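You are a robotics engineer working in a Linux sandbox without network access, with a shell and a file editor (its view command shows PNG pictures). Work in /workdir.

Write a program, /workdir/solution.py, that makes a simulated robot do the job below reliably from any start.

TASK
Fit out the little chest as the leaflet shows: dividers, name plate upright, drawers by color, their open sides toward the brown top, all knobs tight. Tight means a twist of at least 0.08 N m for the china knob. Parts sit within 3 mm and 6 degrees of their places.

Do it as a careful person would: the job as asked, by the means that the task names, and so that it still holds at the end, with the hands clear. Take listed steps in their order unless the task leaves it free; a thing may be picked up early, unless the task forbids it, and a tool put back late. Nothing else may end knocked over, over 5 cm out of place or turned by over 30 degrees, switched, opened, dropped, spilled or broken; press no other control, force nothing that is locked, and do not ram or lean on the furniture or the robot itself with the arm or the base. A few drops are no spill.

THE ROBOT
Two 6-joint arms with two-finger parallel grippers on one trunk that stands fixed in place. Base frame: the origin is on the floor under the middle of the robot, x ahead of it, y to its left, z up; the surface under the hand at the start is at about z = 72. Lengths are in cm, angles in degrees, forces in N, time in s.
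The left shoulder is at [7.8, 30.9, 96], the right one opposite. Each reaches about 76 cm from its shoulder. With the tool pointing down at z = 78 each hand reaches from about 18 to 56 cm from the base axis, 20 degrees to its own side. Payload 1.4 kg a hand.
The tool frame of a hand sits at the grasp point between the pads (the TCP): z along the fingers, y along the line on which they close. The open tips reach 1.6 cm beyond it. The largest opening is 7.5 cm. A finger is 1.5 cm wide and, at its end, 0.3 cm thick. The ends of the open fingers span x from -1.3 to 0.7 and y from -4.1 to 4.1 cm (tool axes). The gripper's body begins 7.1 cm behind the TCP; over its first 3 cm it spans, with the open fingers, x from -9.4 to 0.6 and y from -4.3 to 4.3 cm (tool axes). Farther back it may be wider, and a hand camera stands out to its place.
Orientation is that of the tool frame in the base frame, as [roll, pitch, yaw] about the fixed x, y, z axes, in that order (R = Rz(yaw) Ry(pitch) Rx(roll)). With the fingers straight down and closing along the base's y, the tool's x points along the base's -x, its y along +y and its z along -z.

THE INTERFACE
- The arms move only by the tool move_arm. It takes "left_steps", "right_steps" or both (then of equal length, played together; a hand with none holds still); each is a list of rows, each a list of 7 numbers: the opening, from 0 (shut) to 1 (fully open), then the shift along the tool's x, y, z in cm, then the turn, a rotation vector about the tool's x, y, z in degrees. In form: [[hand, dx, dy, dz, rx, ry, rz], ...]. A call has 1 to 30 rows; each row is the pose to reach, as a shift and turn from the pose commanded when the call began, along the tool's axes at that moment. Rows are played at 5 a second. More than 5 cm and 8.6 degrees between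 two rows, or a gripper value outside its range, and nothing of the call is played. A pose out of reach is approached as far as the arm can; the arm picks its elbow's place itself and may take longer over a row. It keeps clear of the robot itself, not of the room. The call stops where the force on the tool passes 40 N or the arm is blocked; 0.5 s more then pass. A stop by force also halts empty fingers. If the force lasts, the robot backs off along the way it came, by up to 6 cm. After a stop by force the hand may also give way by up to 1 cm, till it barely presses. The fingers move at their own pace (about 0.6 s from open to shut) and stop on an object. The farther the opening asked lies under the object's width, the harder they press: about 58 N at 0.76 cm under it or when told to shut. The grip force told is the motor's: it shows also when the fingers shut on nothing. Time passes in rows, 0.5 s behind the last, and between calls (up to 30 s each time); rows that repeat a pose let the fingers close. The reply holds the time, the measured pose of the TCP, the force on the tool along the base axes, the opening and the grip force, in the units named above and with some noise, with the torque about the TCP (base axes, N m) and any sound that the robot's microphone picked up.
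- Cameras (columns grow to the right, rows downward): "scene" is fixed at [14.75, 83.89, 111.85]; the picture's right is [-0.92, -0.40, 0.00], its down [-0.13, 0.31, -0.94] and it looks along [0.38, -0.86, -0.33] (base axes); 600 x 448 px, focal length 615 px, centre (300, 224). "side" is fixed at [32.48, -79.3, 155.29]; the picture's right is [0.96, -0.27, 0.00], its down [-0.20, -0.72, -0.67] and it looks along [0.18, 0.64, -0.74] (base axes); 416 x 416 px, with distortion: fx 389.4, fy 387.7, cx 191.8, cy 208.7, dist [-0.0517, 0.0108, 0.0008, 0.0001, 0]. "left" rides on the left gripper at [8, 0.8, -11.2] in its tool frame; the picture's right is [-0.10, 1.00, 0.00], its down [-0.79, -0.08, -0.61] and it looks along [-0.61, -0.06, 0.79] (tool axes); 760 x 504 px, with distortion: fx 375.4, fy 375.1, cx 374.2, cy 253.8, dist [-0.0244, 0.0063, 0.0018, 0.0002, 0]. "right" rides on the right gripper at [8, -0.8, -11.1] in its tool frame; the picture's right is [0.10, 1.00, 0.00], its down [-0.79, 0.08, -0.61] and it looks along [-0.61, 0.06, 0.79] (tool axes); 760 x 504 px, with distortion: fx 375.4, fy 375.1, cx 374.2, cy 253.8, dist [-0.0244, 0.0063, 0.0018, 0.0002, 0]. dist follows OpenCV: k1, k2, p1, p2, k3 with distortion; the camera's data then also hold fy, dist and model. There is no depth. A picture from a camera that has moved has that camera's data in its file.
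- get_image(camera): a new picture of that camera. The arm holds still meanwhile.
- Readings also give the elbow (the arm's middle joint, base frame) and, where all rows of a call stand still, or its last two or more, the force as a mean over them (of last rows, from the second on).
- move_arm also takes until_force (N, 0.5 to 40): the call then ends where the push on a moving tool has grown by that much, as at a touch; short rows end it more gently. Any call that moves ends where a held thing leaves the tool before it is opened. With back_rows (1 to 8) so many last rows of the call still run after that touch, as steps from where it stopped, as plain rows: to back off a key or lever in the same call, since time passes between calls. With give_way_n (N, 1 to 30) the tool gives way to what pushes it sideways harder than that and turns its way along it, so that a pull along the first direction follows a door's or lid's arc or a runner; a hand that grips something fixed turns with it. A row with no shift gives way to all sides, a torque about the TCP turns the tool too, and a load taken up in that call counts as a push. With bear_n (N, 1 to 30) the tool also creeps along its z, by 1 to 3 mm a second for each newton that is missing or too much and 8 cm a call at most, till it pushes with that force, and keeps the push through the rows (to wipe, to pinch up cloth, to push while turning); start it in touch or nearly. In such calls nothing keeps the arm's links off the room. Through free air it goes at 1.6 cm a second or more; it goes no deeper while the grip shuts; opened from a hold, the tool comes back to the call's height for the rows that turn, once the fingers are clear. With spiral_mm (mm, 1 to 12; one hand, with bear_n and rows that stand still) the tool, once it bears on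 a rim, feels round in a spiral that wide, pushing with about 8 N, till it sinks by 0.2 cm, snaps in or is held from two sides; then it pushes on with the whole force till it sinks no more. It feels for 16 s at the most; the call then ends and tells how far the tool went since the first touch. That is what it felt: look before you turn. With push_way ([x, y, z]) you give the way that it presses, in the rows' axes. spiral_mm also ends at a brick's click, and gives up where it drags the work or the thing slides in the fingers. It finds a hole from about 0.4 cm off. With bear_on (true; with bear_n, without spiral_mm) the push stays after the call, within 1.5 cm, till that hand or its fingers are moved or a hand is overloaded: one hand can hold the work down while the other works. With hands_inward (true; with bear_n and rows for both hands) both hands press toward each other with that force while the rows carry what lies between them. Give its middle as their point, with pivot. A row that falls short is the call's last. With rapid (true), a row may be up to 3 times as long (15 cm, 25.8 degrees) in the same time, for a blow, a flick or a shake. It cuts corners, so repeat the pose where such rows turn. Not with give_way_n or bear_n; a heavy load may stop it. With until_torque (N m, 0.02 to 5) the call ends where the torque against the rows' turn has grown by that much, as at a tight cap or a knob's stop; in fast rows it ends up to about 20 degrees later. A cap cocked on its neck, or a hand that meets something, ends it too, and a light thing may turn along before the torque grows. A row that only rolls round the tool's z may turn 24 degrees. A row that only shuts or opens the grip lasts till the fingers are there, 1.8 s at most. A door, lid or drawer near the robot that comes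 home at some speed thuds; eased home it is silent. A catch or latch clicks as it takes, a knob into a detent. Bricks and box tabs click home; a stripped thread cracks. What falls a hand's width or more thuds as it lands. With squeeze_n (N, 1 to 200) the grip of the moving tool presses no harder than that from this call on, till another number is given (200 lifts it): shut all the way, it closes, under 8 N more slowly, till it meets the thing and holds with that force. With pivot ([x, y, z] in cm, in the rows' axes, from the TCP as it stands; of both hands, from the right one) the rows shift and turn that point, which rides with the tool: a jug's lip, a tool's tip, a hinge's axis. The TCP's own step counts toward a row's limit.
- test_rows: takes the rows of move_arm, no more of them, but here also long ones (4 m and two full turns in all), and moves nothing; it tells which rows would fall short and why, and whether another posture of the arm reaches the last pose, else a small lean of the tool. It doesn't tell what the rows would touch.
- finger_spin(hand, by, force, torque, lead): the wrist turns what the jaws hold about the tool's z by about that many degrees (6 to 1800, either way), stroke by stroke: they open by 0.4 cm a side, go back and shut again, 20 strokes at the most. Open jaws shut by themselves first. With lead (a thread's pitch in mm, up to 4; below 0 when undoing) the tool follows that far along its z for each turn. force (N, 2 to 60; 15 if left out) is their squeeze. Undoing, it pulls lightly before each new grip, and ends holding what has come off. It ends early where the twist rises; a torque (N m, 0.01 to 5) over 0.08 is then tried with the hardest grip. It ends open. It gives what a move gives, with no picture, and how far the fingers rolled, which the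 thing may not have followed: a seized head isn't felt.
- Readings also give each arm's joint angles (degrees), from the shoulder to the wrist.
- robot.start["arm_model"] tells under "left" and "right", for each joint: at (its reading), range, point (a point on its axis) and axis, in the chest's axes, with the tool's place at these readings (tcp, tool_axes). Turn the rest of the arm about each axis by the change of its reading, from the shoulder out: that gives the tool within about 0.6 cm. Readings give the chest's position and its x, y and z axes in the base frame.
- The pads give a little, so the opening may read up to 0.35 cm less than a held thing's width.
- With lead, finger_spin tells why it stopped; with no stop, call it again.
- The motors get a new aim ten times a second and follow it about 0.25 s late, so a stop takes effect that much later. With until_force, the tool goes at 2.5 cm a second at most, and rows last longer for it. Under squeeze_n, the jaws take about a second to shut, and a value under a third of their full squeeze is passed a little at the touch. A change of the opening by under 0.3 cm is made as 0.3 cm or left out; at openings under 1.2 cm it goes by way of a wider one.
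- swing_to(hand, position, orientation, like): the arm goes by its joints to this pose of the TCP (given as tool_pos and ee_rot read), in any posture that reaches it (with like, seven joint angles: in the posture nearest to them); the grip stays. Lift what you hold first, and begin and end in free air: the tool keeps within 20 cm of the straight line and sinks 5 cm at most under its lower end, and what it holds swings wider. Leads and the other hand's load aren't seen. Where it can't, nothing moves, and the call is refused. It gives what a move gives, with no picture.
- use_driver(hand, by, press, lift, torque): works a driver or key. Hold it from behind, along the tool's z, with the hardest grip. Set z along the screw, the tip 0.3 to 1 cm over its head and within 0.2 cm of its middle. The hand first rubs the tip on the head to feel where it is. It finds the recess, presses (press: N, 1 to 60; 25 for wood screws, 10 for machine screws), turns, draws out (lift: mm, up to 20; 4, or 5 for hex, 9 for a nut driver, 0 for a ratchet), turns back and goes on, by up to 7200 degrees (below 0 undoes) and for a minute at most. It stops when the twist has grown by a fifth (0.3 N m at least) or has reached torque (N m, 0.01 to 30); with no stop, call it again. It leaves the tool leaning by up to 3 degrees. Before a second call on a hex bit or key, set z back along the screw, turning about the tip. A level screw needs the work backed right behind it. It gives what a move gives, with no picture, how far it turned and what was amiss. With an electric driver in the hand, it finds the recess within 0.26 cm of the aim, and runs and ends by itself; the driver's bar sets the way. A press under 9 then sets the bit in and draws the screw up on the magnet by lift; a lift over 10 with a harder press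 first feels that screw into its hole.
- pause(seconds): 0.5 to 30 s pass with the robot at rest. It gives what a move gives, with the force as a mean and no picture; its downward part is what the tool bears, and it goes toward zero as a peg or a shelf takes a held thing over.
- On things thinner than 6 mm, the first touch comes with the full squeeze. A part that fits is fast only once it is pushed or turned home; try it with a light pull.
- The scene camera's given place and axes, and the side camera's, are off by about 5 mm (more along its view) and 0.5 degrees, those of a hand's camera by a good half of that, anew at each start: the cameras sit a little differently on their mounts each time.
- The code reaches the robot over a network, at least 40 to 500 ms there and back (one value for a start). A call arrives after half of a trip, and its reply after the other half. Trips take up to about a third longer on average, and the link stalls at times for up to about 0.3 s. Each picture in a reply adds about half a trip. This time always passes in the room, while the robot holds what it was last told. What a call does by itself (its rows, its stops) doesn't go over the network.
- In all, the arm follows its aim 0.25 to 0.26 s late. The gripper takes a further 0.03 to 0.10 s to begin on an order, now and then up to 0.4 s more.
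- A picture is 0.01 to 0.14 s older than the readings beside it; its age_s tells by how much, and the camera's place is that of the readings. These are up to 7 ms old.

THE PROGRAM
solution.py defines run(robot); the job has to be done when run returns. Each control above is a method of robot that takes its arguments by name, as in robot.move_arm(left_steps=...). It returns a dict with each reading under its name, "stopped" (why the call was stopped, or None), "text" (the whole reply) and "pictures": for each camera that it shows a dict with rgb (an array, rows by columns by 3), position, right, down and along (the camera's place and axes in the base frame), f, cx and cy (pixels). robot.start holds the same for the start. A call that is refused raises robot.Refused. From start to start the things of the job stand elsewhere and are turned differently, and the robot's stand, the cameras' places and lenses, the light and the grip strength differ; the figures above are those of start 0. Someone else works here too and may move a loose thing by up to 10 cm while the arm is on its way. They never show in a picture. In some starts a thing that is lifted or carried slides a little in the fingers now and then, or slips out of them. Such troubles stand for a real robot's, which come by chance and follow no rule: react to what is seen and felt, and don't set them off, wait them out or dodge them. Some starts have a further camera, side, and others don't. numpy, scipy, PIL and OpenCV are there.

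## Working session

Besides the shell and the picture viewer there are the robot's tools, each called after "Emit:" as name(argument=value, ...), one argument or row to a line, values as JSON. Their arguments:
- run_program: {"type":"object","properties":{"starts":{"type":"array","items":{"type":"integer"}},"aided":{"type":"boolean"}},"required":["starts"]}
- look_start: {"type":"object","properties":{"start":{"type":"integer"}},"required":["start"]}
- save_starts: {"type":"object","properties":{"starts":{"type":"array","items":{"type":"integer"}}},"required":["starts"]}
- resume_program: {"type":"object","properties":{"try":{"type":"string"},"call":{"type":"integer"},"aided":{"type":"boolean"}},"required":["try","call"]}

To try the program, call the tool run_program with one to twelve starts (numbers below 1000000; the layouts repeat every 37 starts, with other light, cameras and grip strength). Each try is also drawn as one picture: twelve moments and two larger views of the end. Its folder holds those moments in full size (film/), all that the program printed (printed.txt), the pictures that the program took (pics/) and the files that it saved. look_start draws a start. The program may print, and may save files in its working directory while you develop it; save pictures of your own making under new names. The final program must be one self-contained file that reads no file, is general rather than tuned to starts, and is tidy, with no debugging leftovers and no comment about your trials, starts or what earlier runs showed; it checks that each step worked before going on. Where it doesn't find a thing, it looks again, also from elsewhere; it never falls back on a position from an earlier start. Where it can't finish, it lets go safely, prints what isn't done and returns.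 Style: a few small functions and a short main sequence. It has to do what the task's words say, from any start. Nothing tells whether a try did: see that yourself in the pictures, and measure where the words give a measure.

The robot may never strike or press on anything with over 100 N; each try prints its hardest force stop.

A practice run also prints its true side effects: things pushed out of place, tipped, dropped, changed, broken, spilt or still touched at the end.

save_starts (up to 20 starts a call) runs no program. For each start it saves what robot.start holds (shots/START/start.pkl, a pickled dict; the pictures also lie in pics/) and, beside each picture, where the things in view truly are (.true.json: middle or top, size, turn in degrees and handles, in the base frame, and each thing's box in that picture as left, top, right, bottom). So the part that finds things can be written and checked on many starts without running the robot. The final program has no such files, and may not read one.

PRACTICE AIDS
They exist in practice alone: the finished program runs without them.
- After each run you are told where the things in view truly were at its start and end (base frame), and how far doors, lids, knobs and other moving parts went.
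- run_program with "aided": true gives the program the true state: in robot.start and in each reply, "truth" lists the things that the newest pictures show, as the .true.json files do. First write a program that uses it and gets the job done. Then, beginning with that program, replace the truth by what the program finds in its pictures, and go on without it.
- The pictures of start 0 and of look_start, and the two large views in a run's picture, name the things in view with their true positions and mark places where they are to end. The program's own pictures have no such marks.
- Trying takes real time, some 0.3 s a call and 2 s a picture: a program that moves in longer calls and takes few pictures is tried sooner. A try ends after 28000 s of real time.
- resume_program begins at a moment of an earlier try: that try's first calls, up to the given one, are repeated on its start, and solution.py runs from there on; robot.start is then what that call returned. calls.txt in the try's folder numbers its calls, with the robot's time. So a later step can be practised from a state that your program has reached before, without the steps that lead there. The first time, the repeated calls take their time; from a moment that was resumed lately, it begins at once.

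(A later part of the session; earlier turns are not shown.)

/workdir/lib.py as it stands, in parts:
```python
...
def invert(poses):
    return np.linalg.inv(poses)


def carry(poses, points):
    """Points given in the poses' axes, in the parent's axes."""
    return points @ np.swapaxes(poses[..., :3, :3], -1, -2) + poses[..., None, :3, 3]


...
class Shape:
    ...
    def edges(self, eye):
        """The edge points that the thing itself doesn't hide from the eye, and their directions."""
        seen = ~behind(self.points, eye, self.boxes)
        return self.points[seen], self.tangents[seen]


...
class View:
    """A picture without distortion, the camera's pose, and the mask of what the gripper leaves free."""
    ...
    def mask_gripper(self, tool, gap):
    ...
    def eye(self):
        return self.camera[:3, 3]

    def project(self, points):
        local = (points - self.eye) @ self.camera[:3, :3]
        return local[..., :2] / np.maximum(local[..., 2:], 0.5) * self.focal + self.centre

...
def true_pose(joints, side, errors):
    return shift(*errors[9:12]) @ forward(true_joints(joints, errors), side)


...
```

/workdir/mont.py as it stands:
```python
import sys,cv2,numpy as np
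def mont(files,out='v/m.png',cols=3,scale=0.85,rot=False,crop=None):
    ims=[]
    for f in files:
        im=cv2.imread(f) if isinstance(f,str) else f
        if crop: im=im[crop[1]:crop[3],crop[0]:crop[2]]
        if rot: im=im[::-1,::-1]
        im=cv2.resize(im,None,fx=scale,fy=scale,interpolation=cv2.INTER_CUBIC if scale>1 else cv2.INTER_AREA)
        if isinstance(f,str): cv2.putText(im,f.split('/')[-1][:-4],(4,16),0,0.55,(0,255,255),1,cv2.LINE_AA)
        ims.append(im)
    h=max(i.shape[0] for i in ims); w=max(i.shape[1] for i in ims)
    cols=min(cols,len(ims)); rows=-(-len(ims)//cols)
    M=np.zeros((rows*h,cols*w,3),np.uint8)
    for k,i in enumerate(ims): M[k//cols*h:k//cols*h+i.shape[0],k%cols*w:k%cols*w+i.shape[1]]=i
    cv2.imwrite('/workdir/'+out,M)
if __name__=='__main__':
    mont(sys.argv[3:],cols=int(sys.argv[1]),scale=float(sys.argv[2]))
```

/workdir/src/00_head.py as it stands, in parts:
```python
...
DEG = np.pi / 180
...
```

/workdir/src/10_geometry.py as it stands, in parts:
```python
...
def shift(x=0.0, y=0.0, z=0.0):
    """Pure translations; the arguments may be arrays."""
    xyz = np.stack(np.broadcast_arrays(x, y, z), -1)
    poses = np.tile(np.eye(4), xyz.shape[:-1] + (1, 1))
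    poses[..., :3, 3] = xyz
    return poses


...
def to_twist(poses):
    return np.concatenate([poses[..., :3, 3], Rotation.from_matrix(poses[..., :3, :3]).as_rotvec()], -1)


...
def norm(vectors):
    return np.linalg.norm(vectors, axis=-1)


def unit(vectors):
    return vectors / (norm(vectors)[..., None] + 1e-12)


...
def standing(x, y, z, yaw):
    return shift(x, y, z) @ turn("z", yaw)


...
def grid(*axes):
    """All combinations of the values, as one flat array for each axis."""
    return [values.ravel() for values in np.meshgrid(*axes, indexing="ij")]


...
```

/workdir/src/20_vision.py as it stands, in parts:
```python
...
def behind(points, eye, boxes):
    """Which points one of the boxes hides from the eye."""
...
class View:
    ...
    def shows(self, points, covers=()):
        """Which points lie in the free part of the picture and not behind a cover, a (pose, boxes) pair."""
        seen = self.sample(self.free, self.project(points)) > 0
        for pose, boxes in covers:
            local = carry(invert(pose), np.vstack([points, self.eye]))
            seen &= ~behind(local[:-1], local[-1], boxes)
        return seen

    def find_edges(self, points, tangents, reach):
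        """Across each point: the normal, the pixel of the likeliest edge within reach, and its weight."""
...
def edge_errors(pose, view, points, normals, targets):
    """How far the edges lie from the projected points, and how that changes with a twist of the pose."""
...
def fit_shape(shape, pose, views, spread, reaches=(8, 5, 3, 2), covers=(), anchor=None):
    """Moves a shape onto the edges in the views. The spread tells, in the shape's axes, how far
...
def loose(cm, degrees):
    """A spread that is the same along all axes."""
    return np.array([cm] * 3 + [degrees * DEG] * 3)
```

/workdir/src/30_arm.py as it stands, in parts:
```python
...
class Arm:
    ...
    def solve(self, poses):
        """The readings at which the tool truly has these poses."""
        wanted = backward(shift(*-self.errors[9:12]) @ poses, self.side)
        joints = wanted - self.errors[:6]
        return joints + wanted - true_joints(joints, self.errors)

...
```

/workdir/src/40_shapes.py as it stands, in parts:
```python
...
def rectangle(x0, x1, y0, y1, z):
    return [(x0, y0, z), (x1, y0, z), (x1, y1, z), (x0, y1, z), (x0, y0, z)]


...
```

View /workdir/v/m.png

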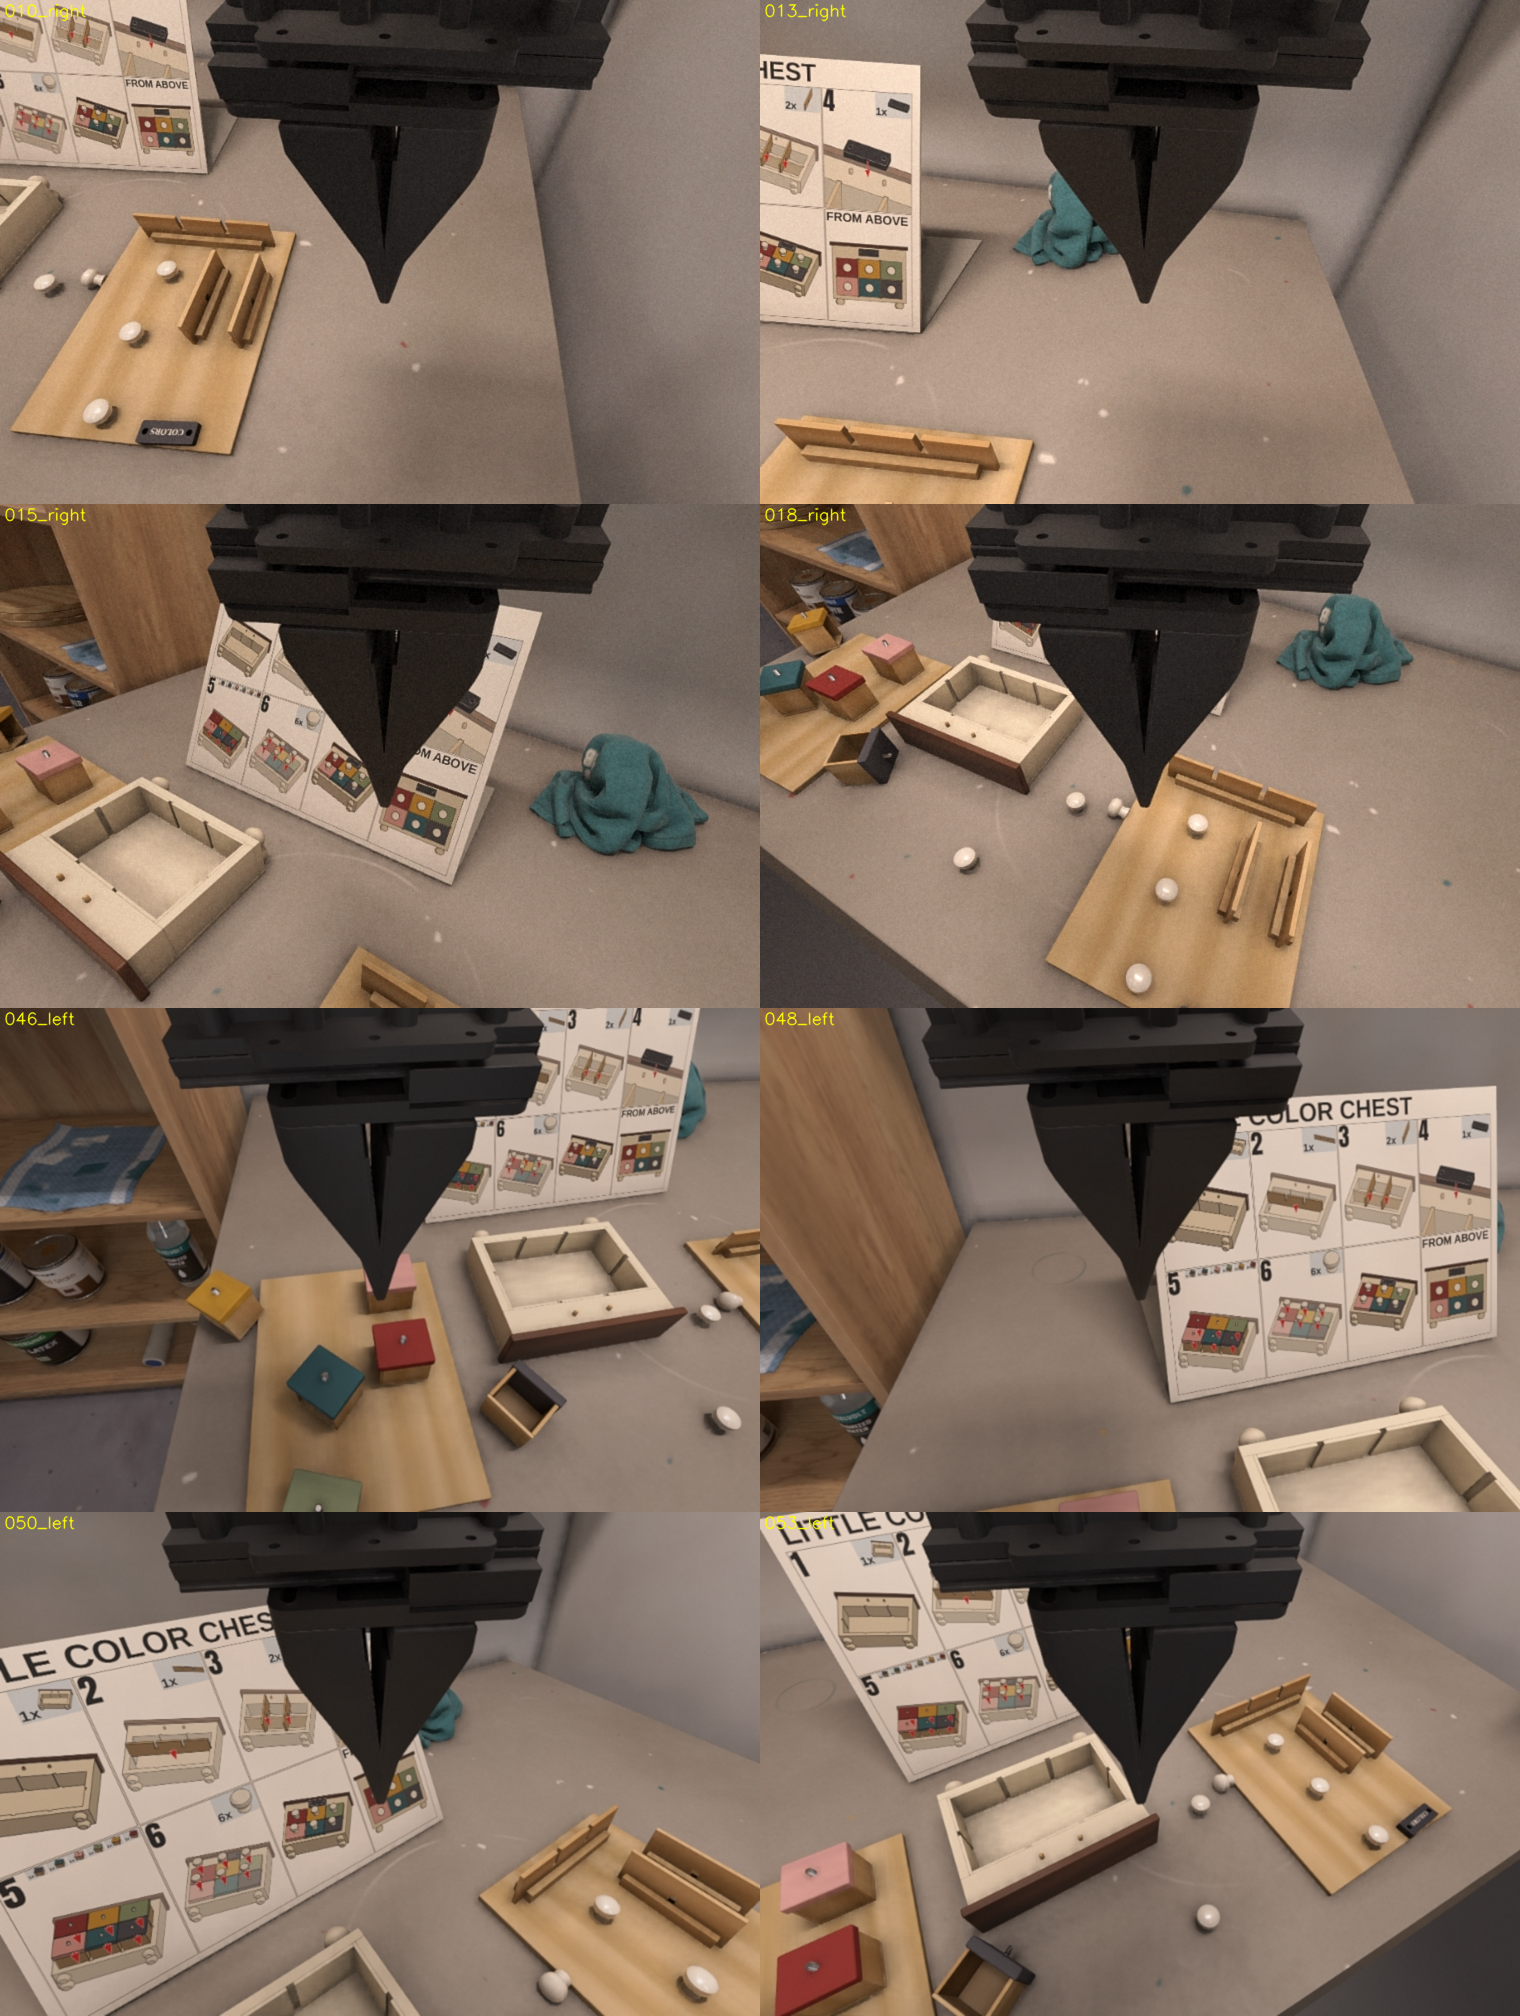

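View /workdir/v/m2.png

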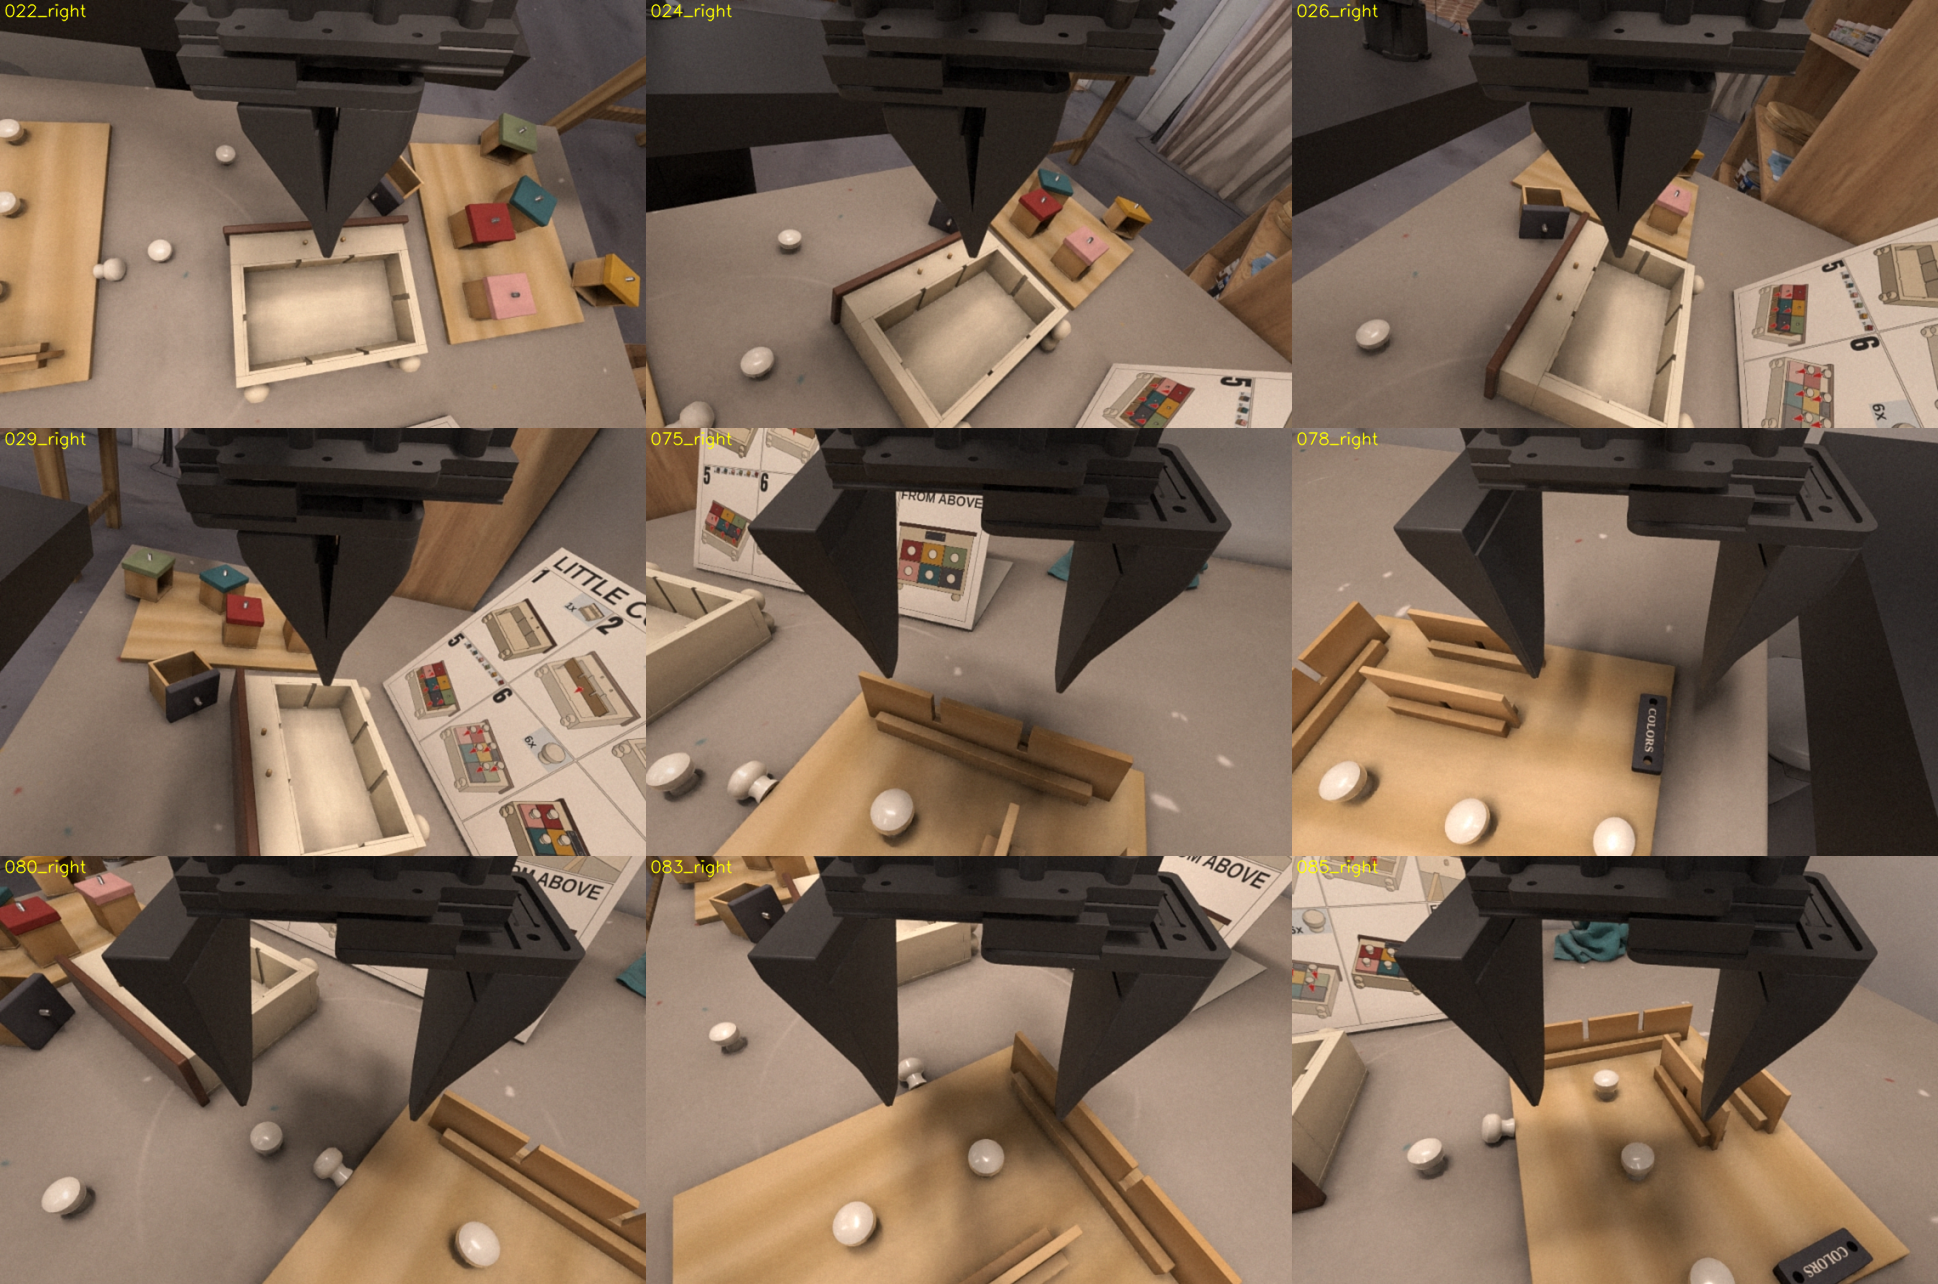

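```bash
cd /workdir && cat > dl.py <<'E'
from lib import *
import pickle
np.set_printoptions(precision=2,suppress=True,linewidth=200)
def load(run):
    d=pickle.load(open(f'/workdir/runs/{run}/data.pkl','rb'))
    return d
def view_of(d,e,errors=None,mask=True):
    er,mount,rm=d['arms'][e['h']]
    if errors is not None: er=errors
    pic=dict(e['pic']); pic['rgb']=cv2.imdecode(pic['rgb'],1)
    tool=true_pose(e['joints'],1 if e['h']=='left' else -1,er)
    v=View(pic,tool@mount); v.tool=tool; v.raw=cv2.undistort(pic['rgb'],np.array([[v.focal[0],0,v.centre[0]],[0,v.focal[1],v.centre[1]],[0,0,1]]),np.array(pic['dist'],float))
    if mask: v.mask_gripper(tool,e['gap'])
    return v
def crop(v,pt,r=60,s=5,shapes=(),gamma=1):
    c=v.project(np.array(pt,float)).round().astype(int)
    src=getattr(v,'raw',None)
    if src is None: src=v.rgb.clip(0,255).astype(np.uint8)
    im=cv2.copyMakeBorder(src[:,:,::-1],300,300,300,300,0)
    c=np.clip(c,[-200,-200],[960,700])
    im=im[c[1]+300-r:c[1]+300+r,c[0]+300-r:c[0]+300+r]
    im=cv2.resize(im,None,fx=s,fy=s,interpolation=cv2.INTER_CUBIC)
    if gamma!=1: im=(255*(im/255.)**gamma).astype(np.uint8)
    for k,(sh,pose) in enumerate(shapes):
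        P,_=sh.edges(carry(invert(pose),v.eye[None])[0])
        for p in (v.project(carry(pose,P))-c+r+.5)*s-.5: cv2.circle(im,tuple((p*4).round().astype(int)),4,[(0,255,0),(255,0,0),(0,0,255)][k%3],-1,cv2.LINE_AA,2)
    return np.ascontiguousarray(im[::-1,::-1])
E
python3 -c "
from dl import *
from mont import mont
for r in ('008_start4','008_start12'):
    d=load(r)
    for t in d['truth']: print(t)
    for i,e in enumerate(d['log']): print(i,e['tag'],e['h'],end='; ')
    print()
"
```

```text
{'name': 'little chest frame', 'centre': [43.6, 17.9, 74.9], 'size': [20.8, 16.8, 5.8], 'yaw': 94.0, 'tilt': 0, 'foot_top_z': [72.0, 77.8]}
{'name': 'long divider', 'centre': [47.7, -16.3, 75.1], 'size': [17.7, 0.5, 4.4], 'yaw': -87.0, 'tilt': 0, 'foot_top_z': [72.9, 77.3]}
{'name': 'short divider', 'centre': [38.2, -20.4, 75.1], 'size': [10.2, 0.5, 4.4], 'yaw': 3.0, 'tilt': 0, 'foot_top_z': [72.9, 77.3]}
{'name': 'short divider', 'centre': [38.6, -25.7, 75.1], 'size': [10.2, 0.5, 4.4], 'yaw': 3.0, 'tilt': 0, 'foot_top_z': [72.9, 77.3]}
{'name': 'name plate', 'centre': [24.0, -22.5, 73.4], 'size': [5.4, 2.0, 1.0], 'yaw': 97.0, 'tilt': 0, 'foot_top_z': [72.9, 73.9]}
{'name': 'red mini drawer', 'centre': [35.4, 39.0, 76.0], 'size': [5.7, 4.9, 6.2], 'yaw': -87.0, 'tilt': 0, 'foot_top_z': [72.9, 79.1]}
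{'name': 'yellow mini drawer', 'centre': [43.4, 58.4, 75.6], 'size': [5.7, 4.9, 6.2], 'yaw': -127.0, 'tilt': 9, 'foot_top_z': [71.9, 79.2]}
{'name': 'green mini drawer', 'centre': [21.9, 47.2, 76.0], 'size': [5.7, 4.9, 6.2], 'yaw': -106.0, 'tilt': 0, 'foot_top_z': [72.9, 79.1]}
{'name': 'pink mini drawer', 'centre': [44.4, 39.4, 76.0], 'size': [5.7, 4.9, 6.2], 'yaw': -87.0, 'tilt': 0, 'foot_top_z': [72.9, 79.1]}
{'name': 'teal mini drawer', 'centre': [32.3, 46.7, 76.0], 'size': [5.7, 4.9, 6.2], 'yaw': 51.0, 'tilt': 0, 'foot_top_z': [72.9, 79.1]}
{'name': 'grey mini drawer', 'centre': [29.5, 27.3, 74.4], 'size': [5.7, 4.9, 6.2], 'yaw': 36.0, 'tilt': 87, 'foot_top_z': [71.8, 77.0]}
{'name': 'china knob', 'centre': [39.4, -4.5, 73.0], 'size': [2.3, 2.2, 2.4], 'yaw': -157.0, 'tilt': 74, 'foot_top_z': [71.2, 74.9]}
{'name': 'china knob', 'centre': [41.4, -14.0, 74.1], 'size': [2.3, 2.2, 2.4], 'yaw': 3.0, 'tilt': 0, 'foot_top_z': [72.9, 75.3]}
{'name': 'china knob', 'centre': [37.6, 0.3, 73.2], 'size': [2.3, 2.2, 2.4], 'yaw': -135.0, 'tilt': 0, 'foot_top_z': [72.0, 74.4]}
{'name': 'china knob', 'centre': [32.9, -14.2, 74.1], 'size': [2.3, 2.2, 2.4], 'yaw': -173.0, 'tilt': 0, 'foot_top_z': [72.9, 75.3]}
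{'name': 'china knob', 'centre': [25.7, 6.6, 73.2], 'size': [2.3, 2.2, 2.4], 'yaw': -147.0, 'tilt': 0, 'foot_top_z': [72.0, 74.4]}
0 survey right; 1 survey right; 2 survey right; 3 survey right; 4 cal right; 5 cal right; 6 cal right; 7 cal right; 8 cal right; 9 cal right; 10 cal right; 11 survey left; 12 survey left; 13 survey left; 14 survey left; 15 cal left; 16 cal left; 17 cal left; 18 cal left; 19 cal left; 20 cal left; 21 cal left; 22 close long divider right; 23 close name plate right; 24 close china knob right; 25 close china knob right; 26 close china knob right; 27 close red mini drawer left; 28 close green mini drawer left; 29 close pink mini drawer left; 30 close teal mini drawer left; 
{'name': 'little chest frame', 'centre': [36.2, 15.3, 74.9], 'size': [20.8, 16.8, 5.8], 'yaw': 29.0, 'tilt': 0, 'foot_top_z': [72.0, 77.8]}
{'name': 'long divider', 'centre': [47.7, -16.5, 75.1], 'size': [17.7, 0.5, 4.4], 'yaw': -90.0, 'tilt': 0, 'foot_top_z': [72.9, 77.3]}
{'name': 'short divider', 'centre': [38.0, -20.0, 75.1], 'size': [10.2, 0.5, 4.4], 'yaw': 0.0, 'tilt': 0, 'foot_top_z': [72.9, 77.3]}
{'name': 'short divider', 'centre': [38.0, -25.3, 75.1], 'size': [10.2, 0.5, 4.4], 'yaw': 0.0, 'tilt': 0, 'foot_top_z': [72.9, 77.3]}
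{'name': 'name plate', 'centre': [31.3, -34.1, 72.5], 'size': [5.4, 2.0, 1.0], 'yaw': -29.0, 'tilt': 0, 'foot_top_z': [72.0, 73.0]}
{'name': 'red mini drawer', 'centre': [35.3, 38.0, 76.0], 'size': [5.7, 4.9, 6.2], 'yaw': -97.0, 'tilt': 0, 'foot_top_z': [72.9, 79.1]}
{'name': 'yellow mini drawer', 'centre': [48.7, 59.0, 74.4], 'size': [5.7, 4.9, 6.2], 'yaw': 171.0, 'tilt': 87, 'foot_top_z': [71.8, 77.0]}
{'name': 'green mini drawer', 'centre': [26.3, 57.8, 75.6], 'size': [5.7, 4.9, 6.2], 'yaw': 66.0, 'tilt': 14, 'foot_top_z': [71.9, 79.3]}
{'name': 'pink mini drawer', 'centre': [46.6, 34.4, 76.0], 'size': [5.7, 4.9, 6.2], 'yaw': -170.0, 'tilt': 0, 'foot_top_z': [72.9, 79.1]}
{'name': 'teal mini drawer', 'centre': [36.6, 47.9, 76.0], 'size': [5.7, 4.9, 6.2], 'yaw': 83.0, 'tilt': 0, 'foot_top_z': [72.9, 79.1]}
{'name': 'grey mini drawer', 'centre': [20.4, 44.9, 75.7], 'size': [5.7, 4.9, 6.2], 'yaw': 123.0, 'tilt': 12, 'foot_top_z': [71.9, 79.5]}
{'name': 'china knob', 'centre': [40.2, -1.3, 73.2], 'size': [2.3, 2.2, 2.4], 'yaw': -31.0, 'tilt': 0, 'foot_top_z': [72.0, 74.4]}
{'name': 'china knob', 'centre': [41.5, -13.8, 74.1], 'size': [2.3, 2.2, 2.4], 'yaw': 0.0, 'tilt': 0, 'foot_top_z': [72.9, 75.3]}
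{'name': 'china knob', 'centre': [31.3, -9.6, 74.1], 'size': [2.3, 2.2, 2.4], 'yaw': 176.0, 'tilt': 0, 'foot_top_z': [72.9, 75.3]}
{'name': 'china knob', 'centre': [34.5, -13.8, 74.1], 'size': [2.3, 2.2, 2.4], 'yaw': 0.0, 'tilt': 0, 'foot_top_z': [72.9, 75.3]}
{'name': 'china knob', 'centre': [20.8, -2.5, 73.2], 'size': [2.3, 2.2, 2.4], 'yaw': 66.0, 'tilt': 180, 'foot_top_z': [72.0, 74.4]}
0 survey right; 1 survey right; 2 survey right; 3 survey right; 4 cal right; 5 cal right; 6 cal right; 7 cal right; 8 cal right; 9 cal right; 10 cal right; 11 survey left; 12 survey left; 13 survey left; 14 survey left; 15 cal left; 16 cal left; 17 cal left; 18 cal left; 19 cal left; 20 cal left; 21 cal left; 22 close long divider right; 23 close china knob right; 24 close china knob right; 25 close china knob right; 26 close yellow mini drawer left; 27 close green mini drawer left; 28 close teal mini drawer left; 
```

```bash
cd /workdir && python3 -c "
from dl import *
from mont import mont
ims=[]
for r in ('008_start4','008_start12'):
    d=load(r)
    for i,e in enumerate(d['log']):
        if e['h']=='left' and ('close' in e['tag'] or i in (11,)):
            v=view_of(d,e)
            for t in d['truth']:
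                c=np.array(t['centre'])
                if 'drawer' in t['name'] and v.shows(c[None])[0] and norm(c-v.eye)<27: ims.append(crop(v,c,100,2,gamma=.8))
print(len(ims))
mont(ims[:20],cols=5,scale=1)
"
```

```text
12
```

View /workdir/v/m.png

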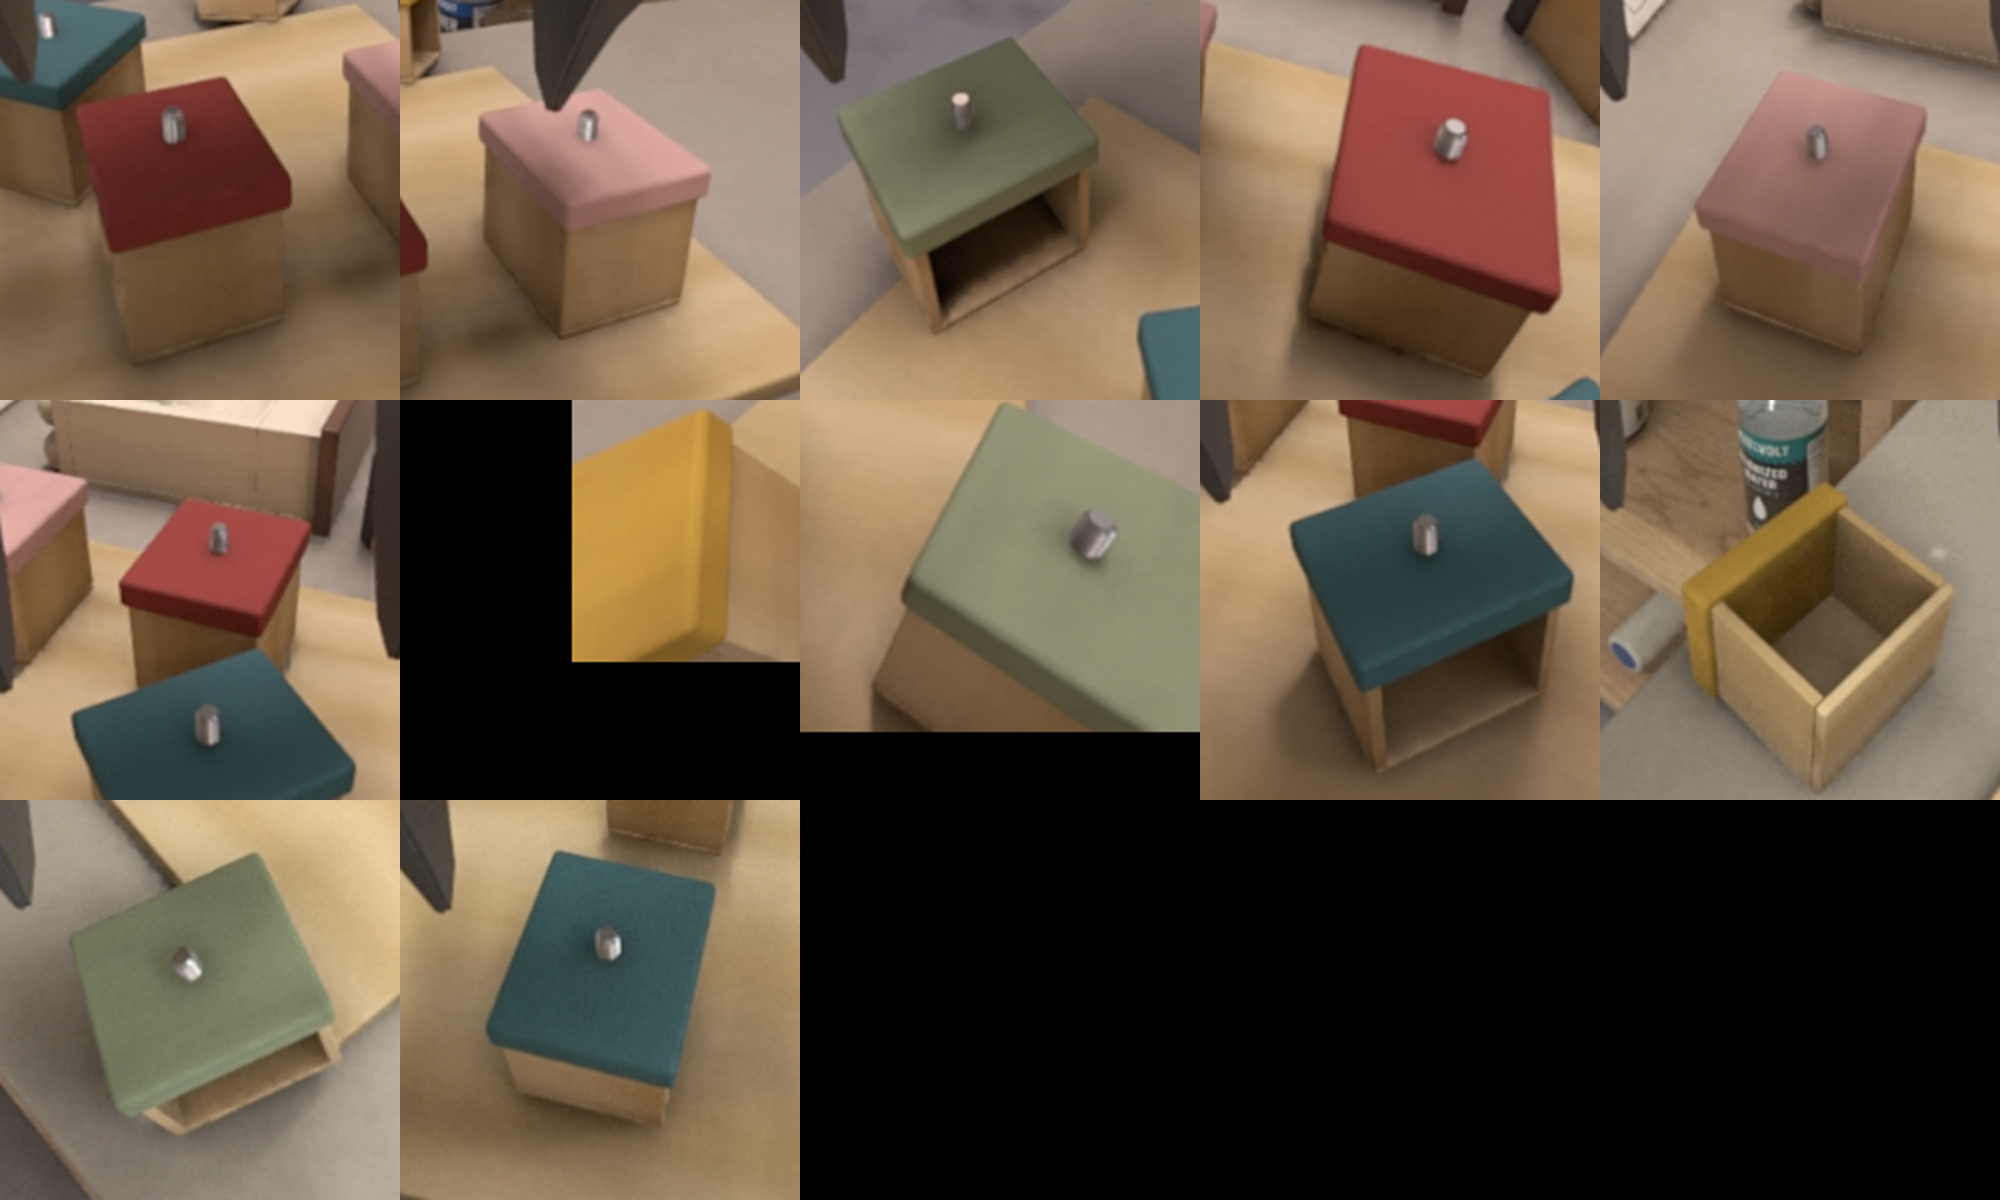

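```bash
cd /workdir && cat > bun.py <<'E'
from dl import *
def bundle(make,par,items,fixed=(),reaches=(5,3,2,2),prior=.3):
    """items: list of [view,pose]; make(par)->Shape with constant point count"""
    names=[k for k in par if k not in fixed]; p0=dict(par)
    for reach in reaches:
        sh=make(par); J=[]
        for k in names:
            q=dict(par); q[k]+=1e-4; s2=make(q); assert len(s2.points)==len(sh.points); J.append((s2.points-sh.points)/1e-4)
        J=np.stack(J,-1)
        H=np.eye(len(names))/prior**2; g=np.array([p0[k]-par[k] for k in names])/prior**2; qs=[]
        for it in items:
            v,pose=it[:2]
            f=fit_shape(sh,pose,[v],loose(1,5),(reach,reach)); it[1]=pose=f.pose; qs.append(f.quality)
            idx=np.nonzero(~behind(sh.points,carry(invert(pose),v.eye[None])[0],sh.boxes)&v.shows(carry(pose,sh.points)))[0]
            n,t,w=v.find_edges(carry(pose,sh.points[idx]),sh.tangents[idx]@pose[:3,:3].T,reach)
            e,S=edge_errors(pose,v,sh.points[idx],n,t); w=w/(1+(4*e/reach)**2)
            A=np.einsum('ni,nik->nk',S[:,:3],J[idx])
            Hs=(S.T*w)@S+np.diag(1/loose(1,5)**2)*1e-2; B=(A.T*w)@S
            H+=(A.T*w)@A-B@np.linalg.solve(Hs,B.T); g+=(A.T*w)@e-B@np.linalg.solve(Hs,(S.T*w)@e)
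        dx=np.linalg.solve(H,g)
        for k,x in zip(names,dx): par[k]+=x
        print({k:round(float(par[k]),3) for k in names},np.round(np.mean(qs),3))
    print('sd',dict(zip(names,np.round(np.sqrt(np.diag(np.linalg.inv(H))),3))))
    return par,qs
class Fixed(Shape):
    def __init__(s,lines,boxes,n=10):
        P=[];T=[]
        for line in lines:
            for a,b in itertools.pairwise(np.array(line,float)):
                P.append(a+np.outer((np.arange(n)+1)/(n+1),b-a)); T.append(np.tile(unit(b-a),(n,1)))
        s.points=np.vstack(P); s.tangents=np.vstack(T); s.boxes=np.sort(np.array(boxes,float),axis=1)
def multi(sh,pose,v,d=1,sp=loose(1.5,6),reaches=(10,7,5,3,2)):
    best=None
    for x,y in zip(*grid([0,-d,d],[0,-d,d])):
        f=fit_shape(sh,pose@shift(x,y),[v],sp,reaches)
        if best is None or f.evidence>best.evidence: best=f
    return best
E
cat > g_drawer.py <<'E'
from bun import *
from mont import mont
def make(p):
    X,Y=2.85,2.45
    bx,b0,b1,top,und,r,w,sr,sh=[p[k] for k in 'bx b0 b1 top und r w sr sh'.split()]
    L=[rectangle(-X+r,X-r,-Y+r,Y-r,top-r),rectangle(-X+r,X-r,-Y+r,Y-r,und+r),rectangle(-bx,bx,b0,b1,0)]
    L+=[[(x,y,0),(x,y,und)] for x in (-bx,bx) for y in (b0,b1)]
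    L+=[[(x,b1,w),(x,b1,und)] for x in (-bx+w,bx-w)]+[[(-bx+w,b1,w),(bx-w,b1,w)]]
    B=[[(-X+r,-Y+r,und+r),(X-r,Y-r,top-r)],[(-bx,b0,0),(bx,b1,und+r)]]
    return Fixed(L,B,14)
par=dict(bx=2.55,b0=-2.15,b1=2.15,top=5.2,und=4.4,r=.04,w=.35,sr=.25,sh=1.)
items=[];ims=[]
for r in ('008_start4','008_start12'):
    d=load(r)
    for i,e in enumerate(d['log']):
        v=view_of(d,e)
        for t in d['truth']:
            c=np.array(t['centre'])
            if 'drawer' in t['name'] and t['tilt']==0 and v.shows(c+np.array([[3,3,0],[-3,3,0],[3,-3,0],[-3,-3,0],[0,0,3]])).all() and norm(c-v.eye)<38:
                f=multi(make(par),standing(*c[:2],t['foot_top_z'][0],t['yaw']*DEG),v,.6)
                if f.quality>.6: items.append([v,f.pose,t])
print(len(items))
par,qs=bundle(make,par,items,fixed=('sr','sh','r'))
for v,p,t in items: print(to_twist(invert(standing(*t['centre'][:2],t['foot_top_z'][0],t['yaw']*DEG))@p))
ims=[crop(v,carry(p,np.array([[0,0,3]]))[0],80,3,[(make(par),p)]) for v,p,t in sorted(items,key=lambda i:norm(i[0].eye-i[1][:3,3]))]
mont(ims[:12],cols=4,scale=1)
E
python3 g_drawer.py
```

```text
10
{'bx': 2.556, 'b0': -2.175, 'b1': 2.206, 'top': 5.185, 'und': 4.268, 'w': 0.312} 0.719
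{'bx': 2.559, 'b0': -2.187, 'b1': 2.214, 'top': 5.173, 'und': 4.232, 'w': 0.312} 0.796
{'bx': 2.563, 'b0': -2.191, 'b1': 2.214, 'top': 5.18, 'und': 4.227, 'w': 0.313} 0.808
{'bx': 2.564, 'b0': -2.191, 'b1': 2.212, 'top': 5.18, 'und': 4.224, 'w': 0.314} 0.807
sd {'bx': np.float64(0.009), 'b0': np.float64(0.014), 'b1': np.float64(0.012), 'top': np.float64(0.025), 'und': np.float64(0.023), 'w': np.float64(0.01)}
[ 0.56 -0.42  0.37 -0.01 -0.    0.01]
[ 0.68 -0.41  0.53 -0.01  0.01  0.02]
[ 0.1  -0.72  0.46  0.    0.01  0.01]
[ 0.45 -0.91  0.76 -0.12  0.03  0.02]
[ 0.12 -0.65  0.26 -0.01  0.01  0.  ]
[-0.14 -0.83  0.35 -0.    0.01  0.01]
[-0.48  0.76  0.45  0.01 -0.01  0.01]
[ 0.03  0.61  0.34  0.01 -0.03 -0.02]
[ 0.2  -0.39  0.3   0.    0.02 -0.02]
[-0.2   0.23  0.48 -0.01 -0.02 -0.02]
```

View /workdir/v/m.png

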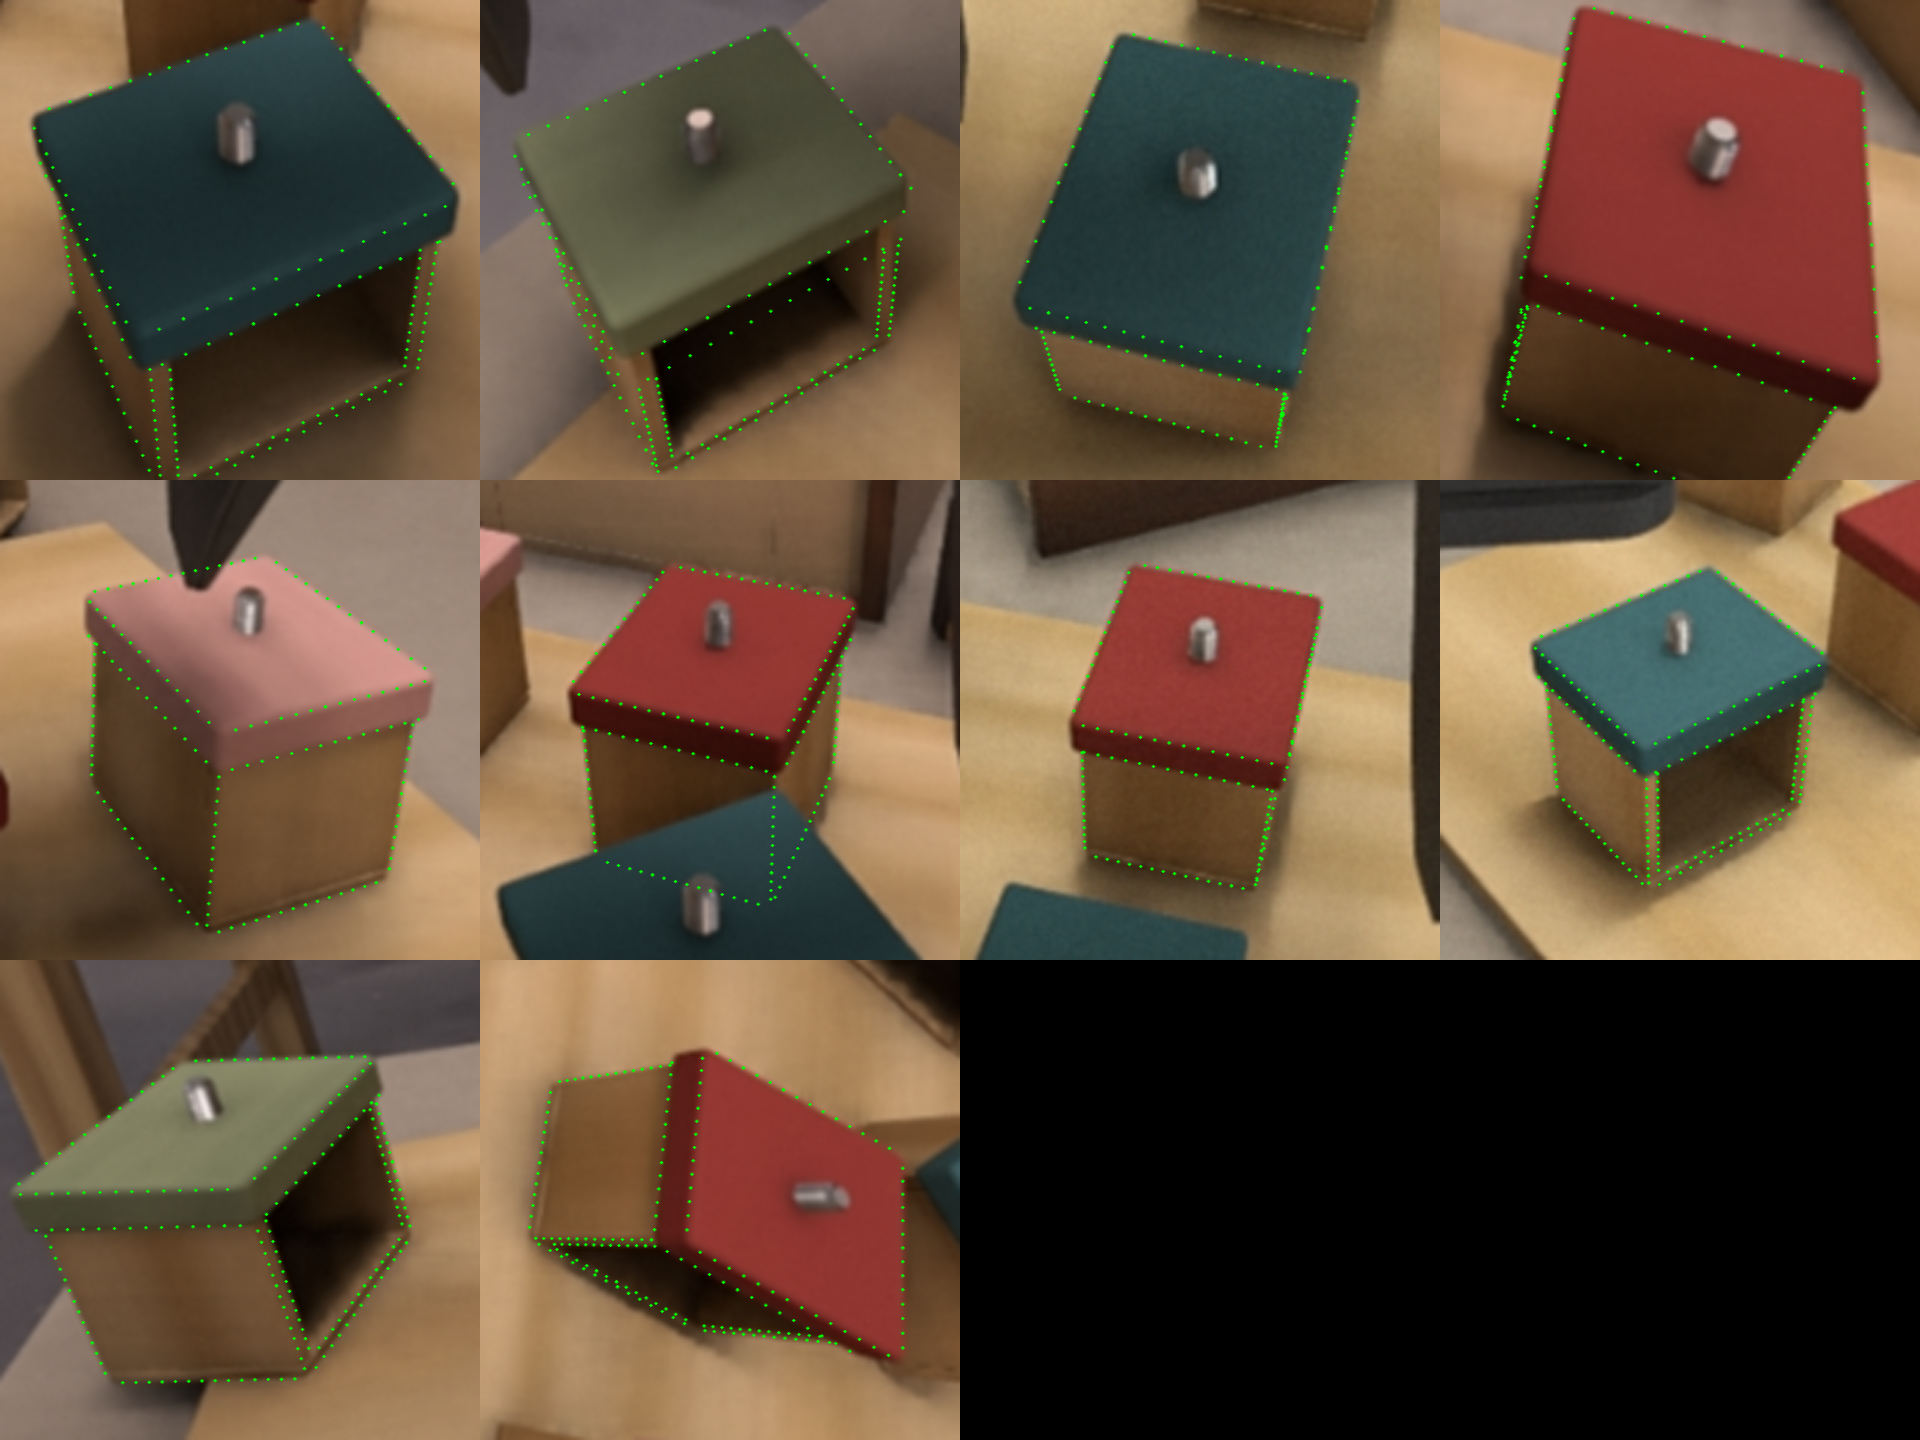

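```bash
cd /workdir && python3 -c "
from dl import *
from mont import mont
ims=[]
for r in ('008_start4','008_start12'):
    d=load(r)
    for i,e in enumerate(d['log']):
        if e['h']=='right':
            v=view_of(d,e)
            for t in d['truth']:
                c=np.array(t['centre'])
                if 'knob' in t['name'] and v.shows(c[None])[0] and (norm(c-v.eye)<23 or t['tilt'] and norm(c-v.eye)<33): ims.append((norm(c-v.eye)-10*(t['tilt']>0),crop(v,c,45,4,gamma=1)))
print(len(ims))
ims.sort(key=lambda a:a[0])
mont([i[1] for i in ims[:20]],cols=5,scale=1)
"
```

```text
14
```

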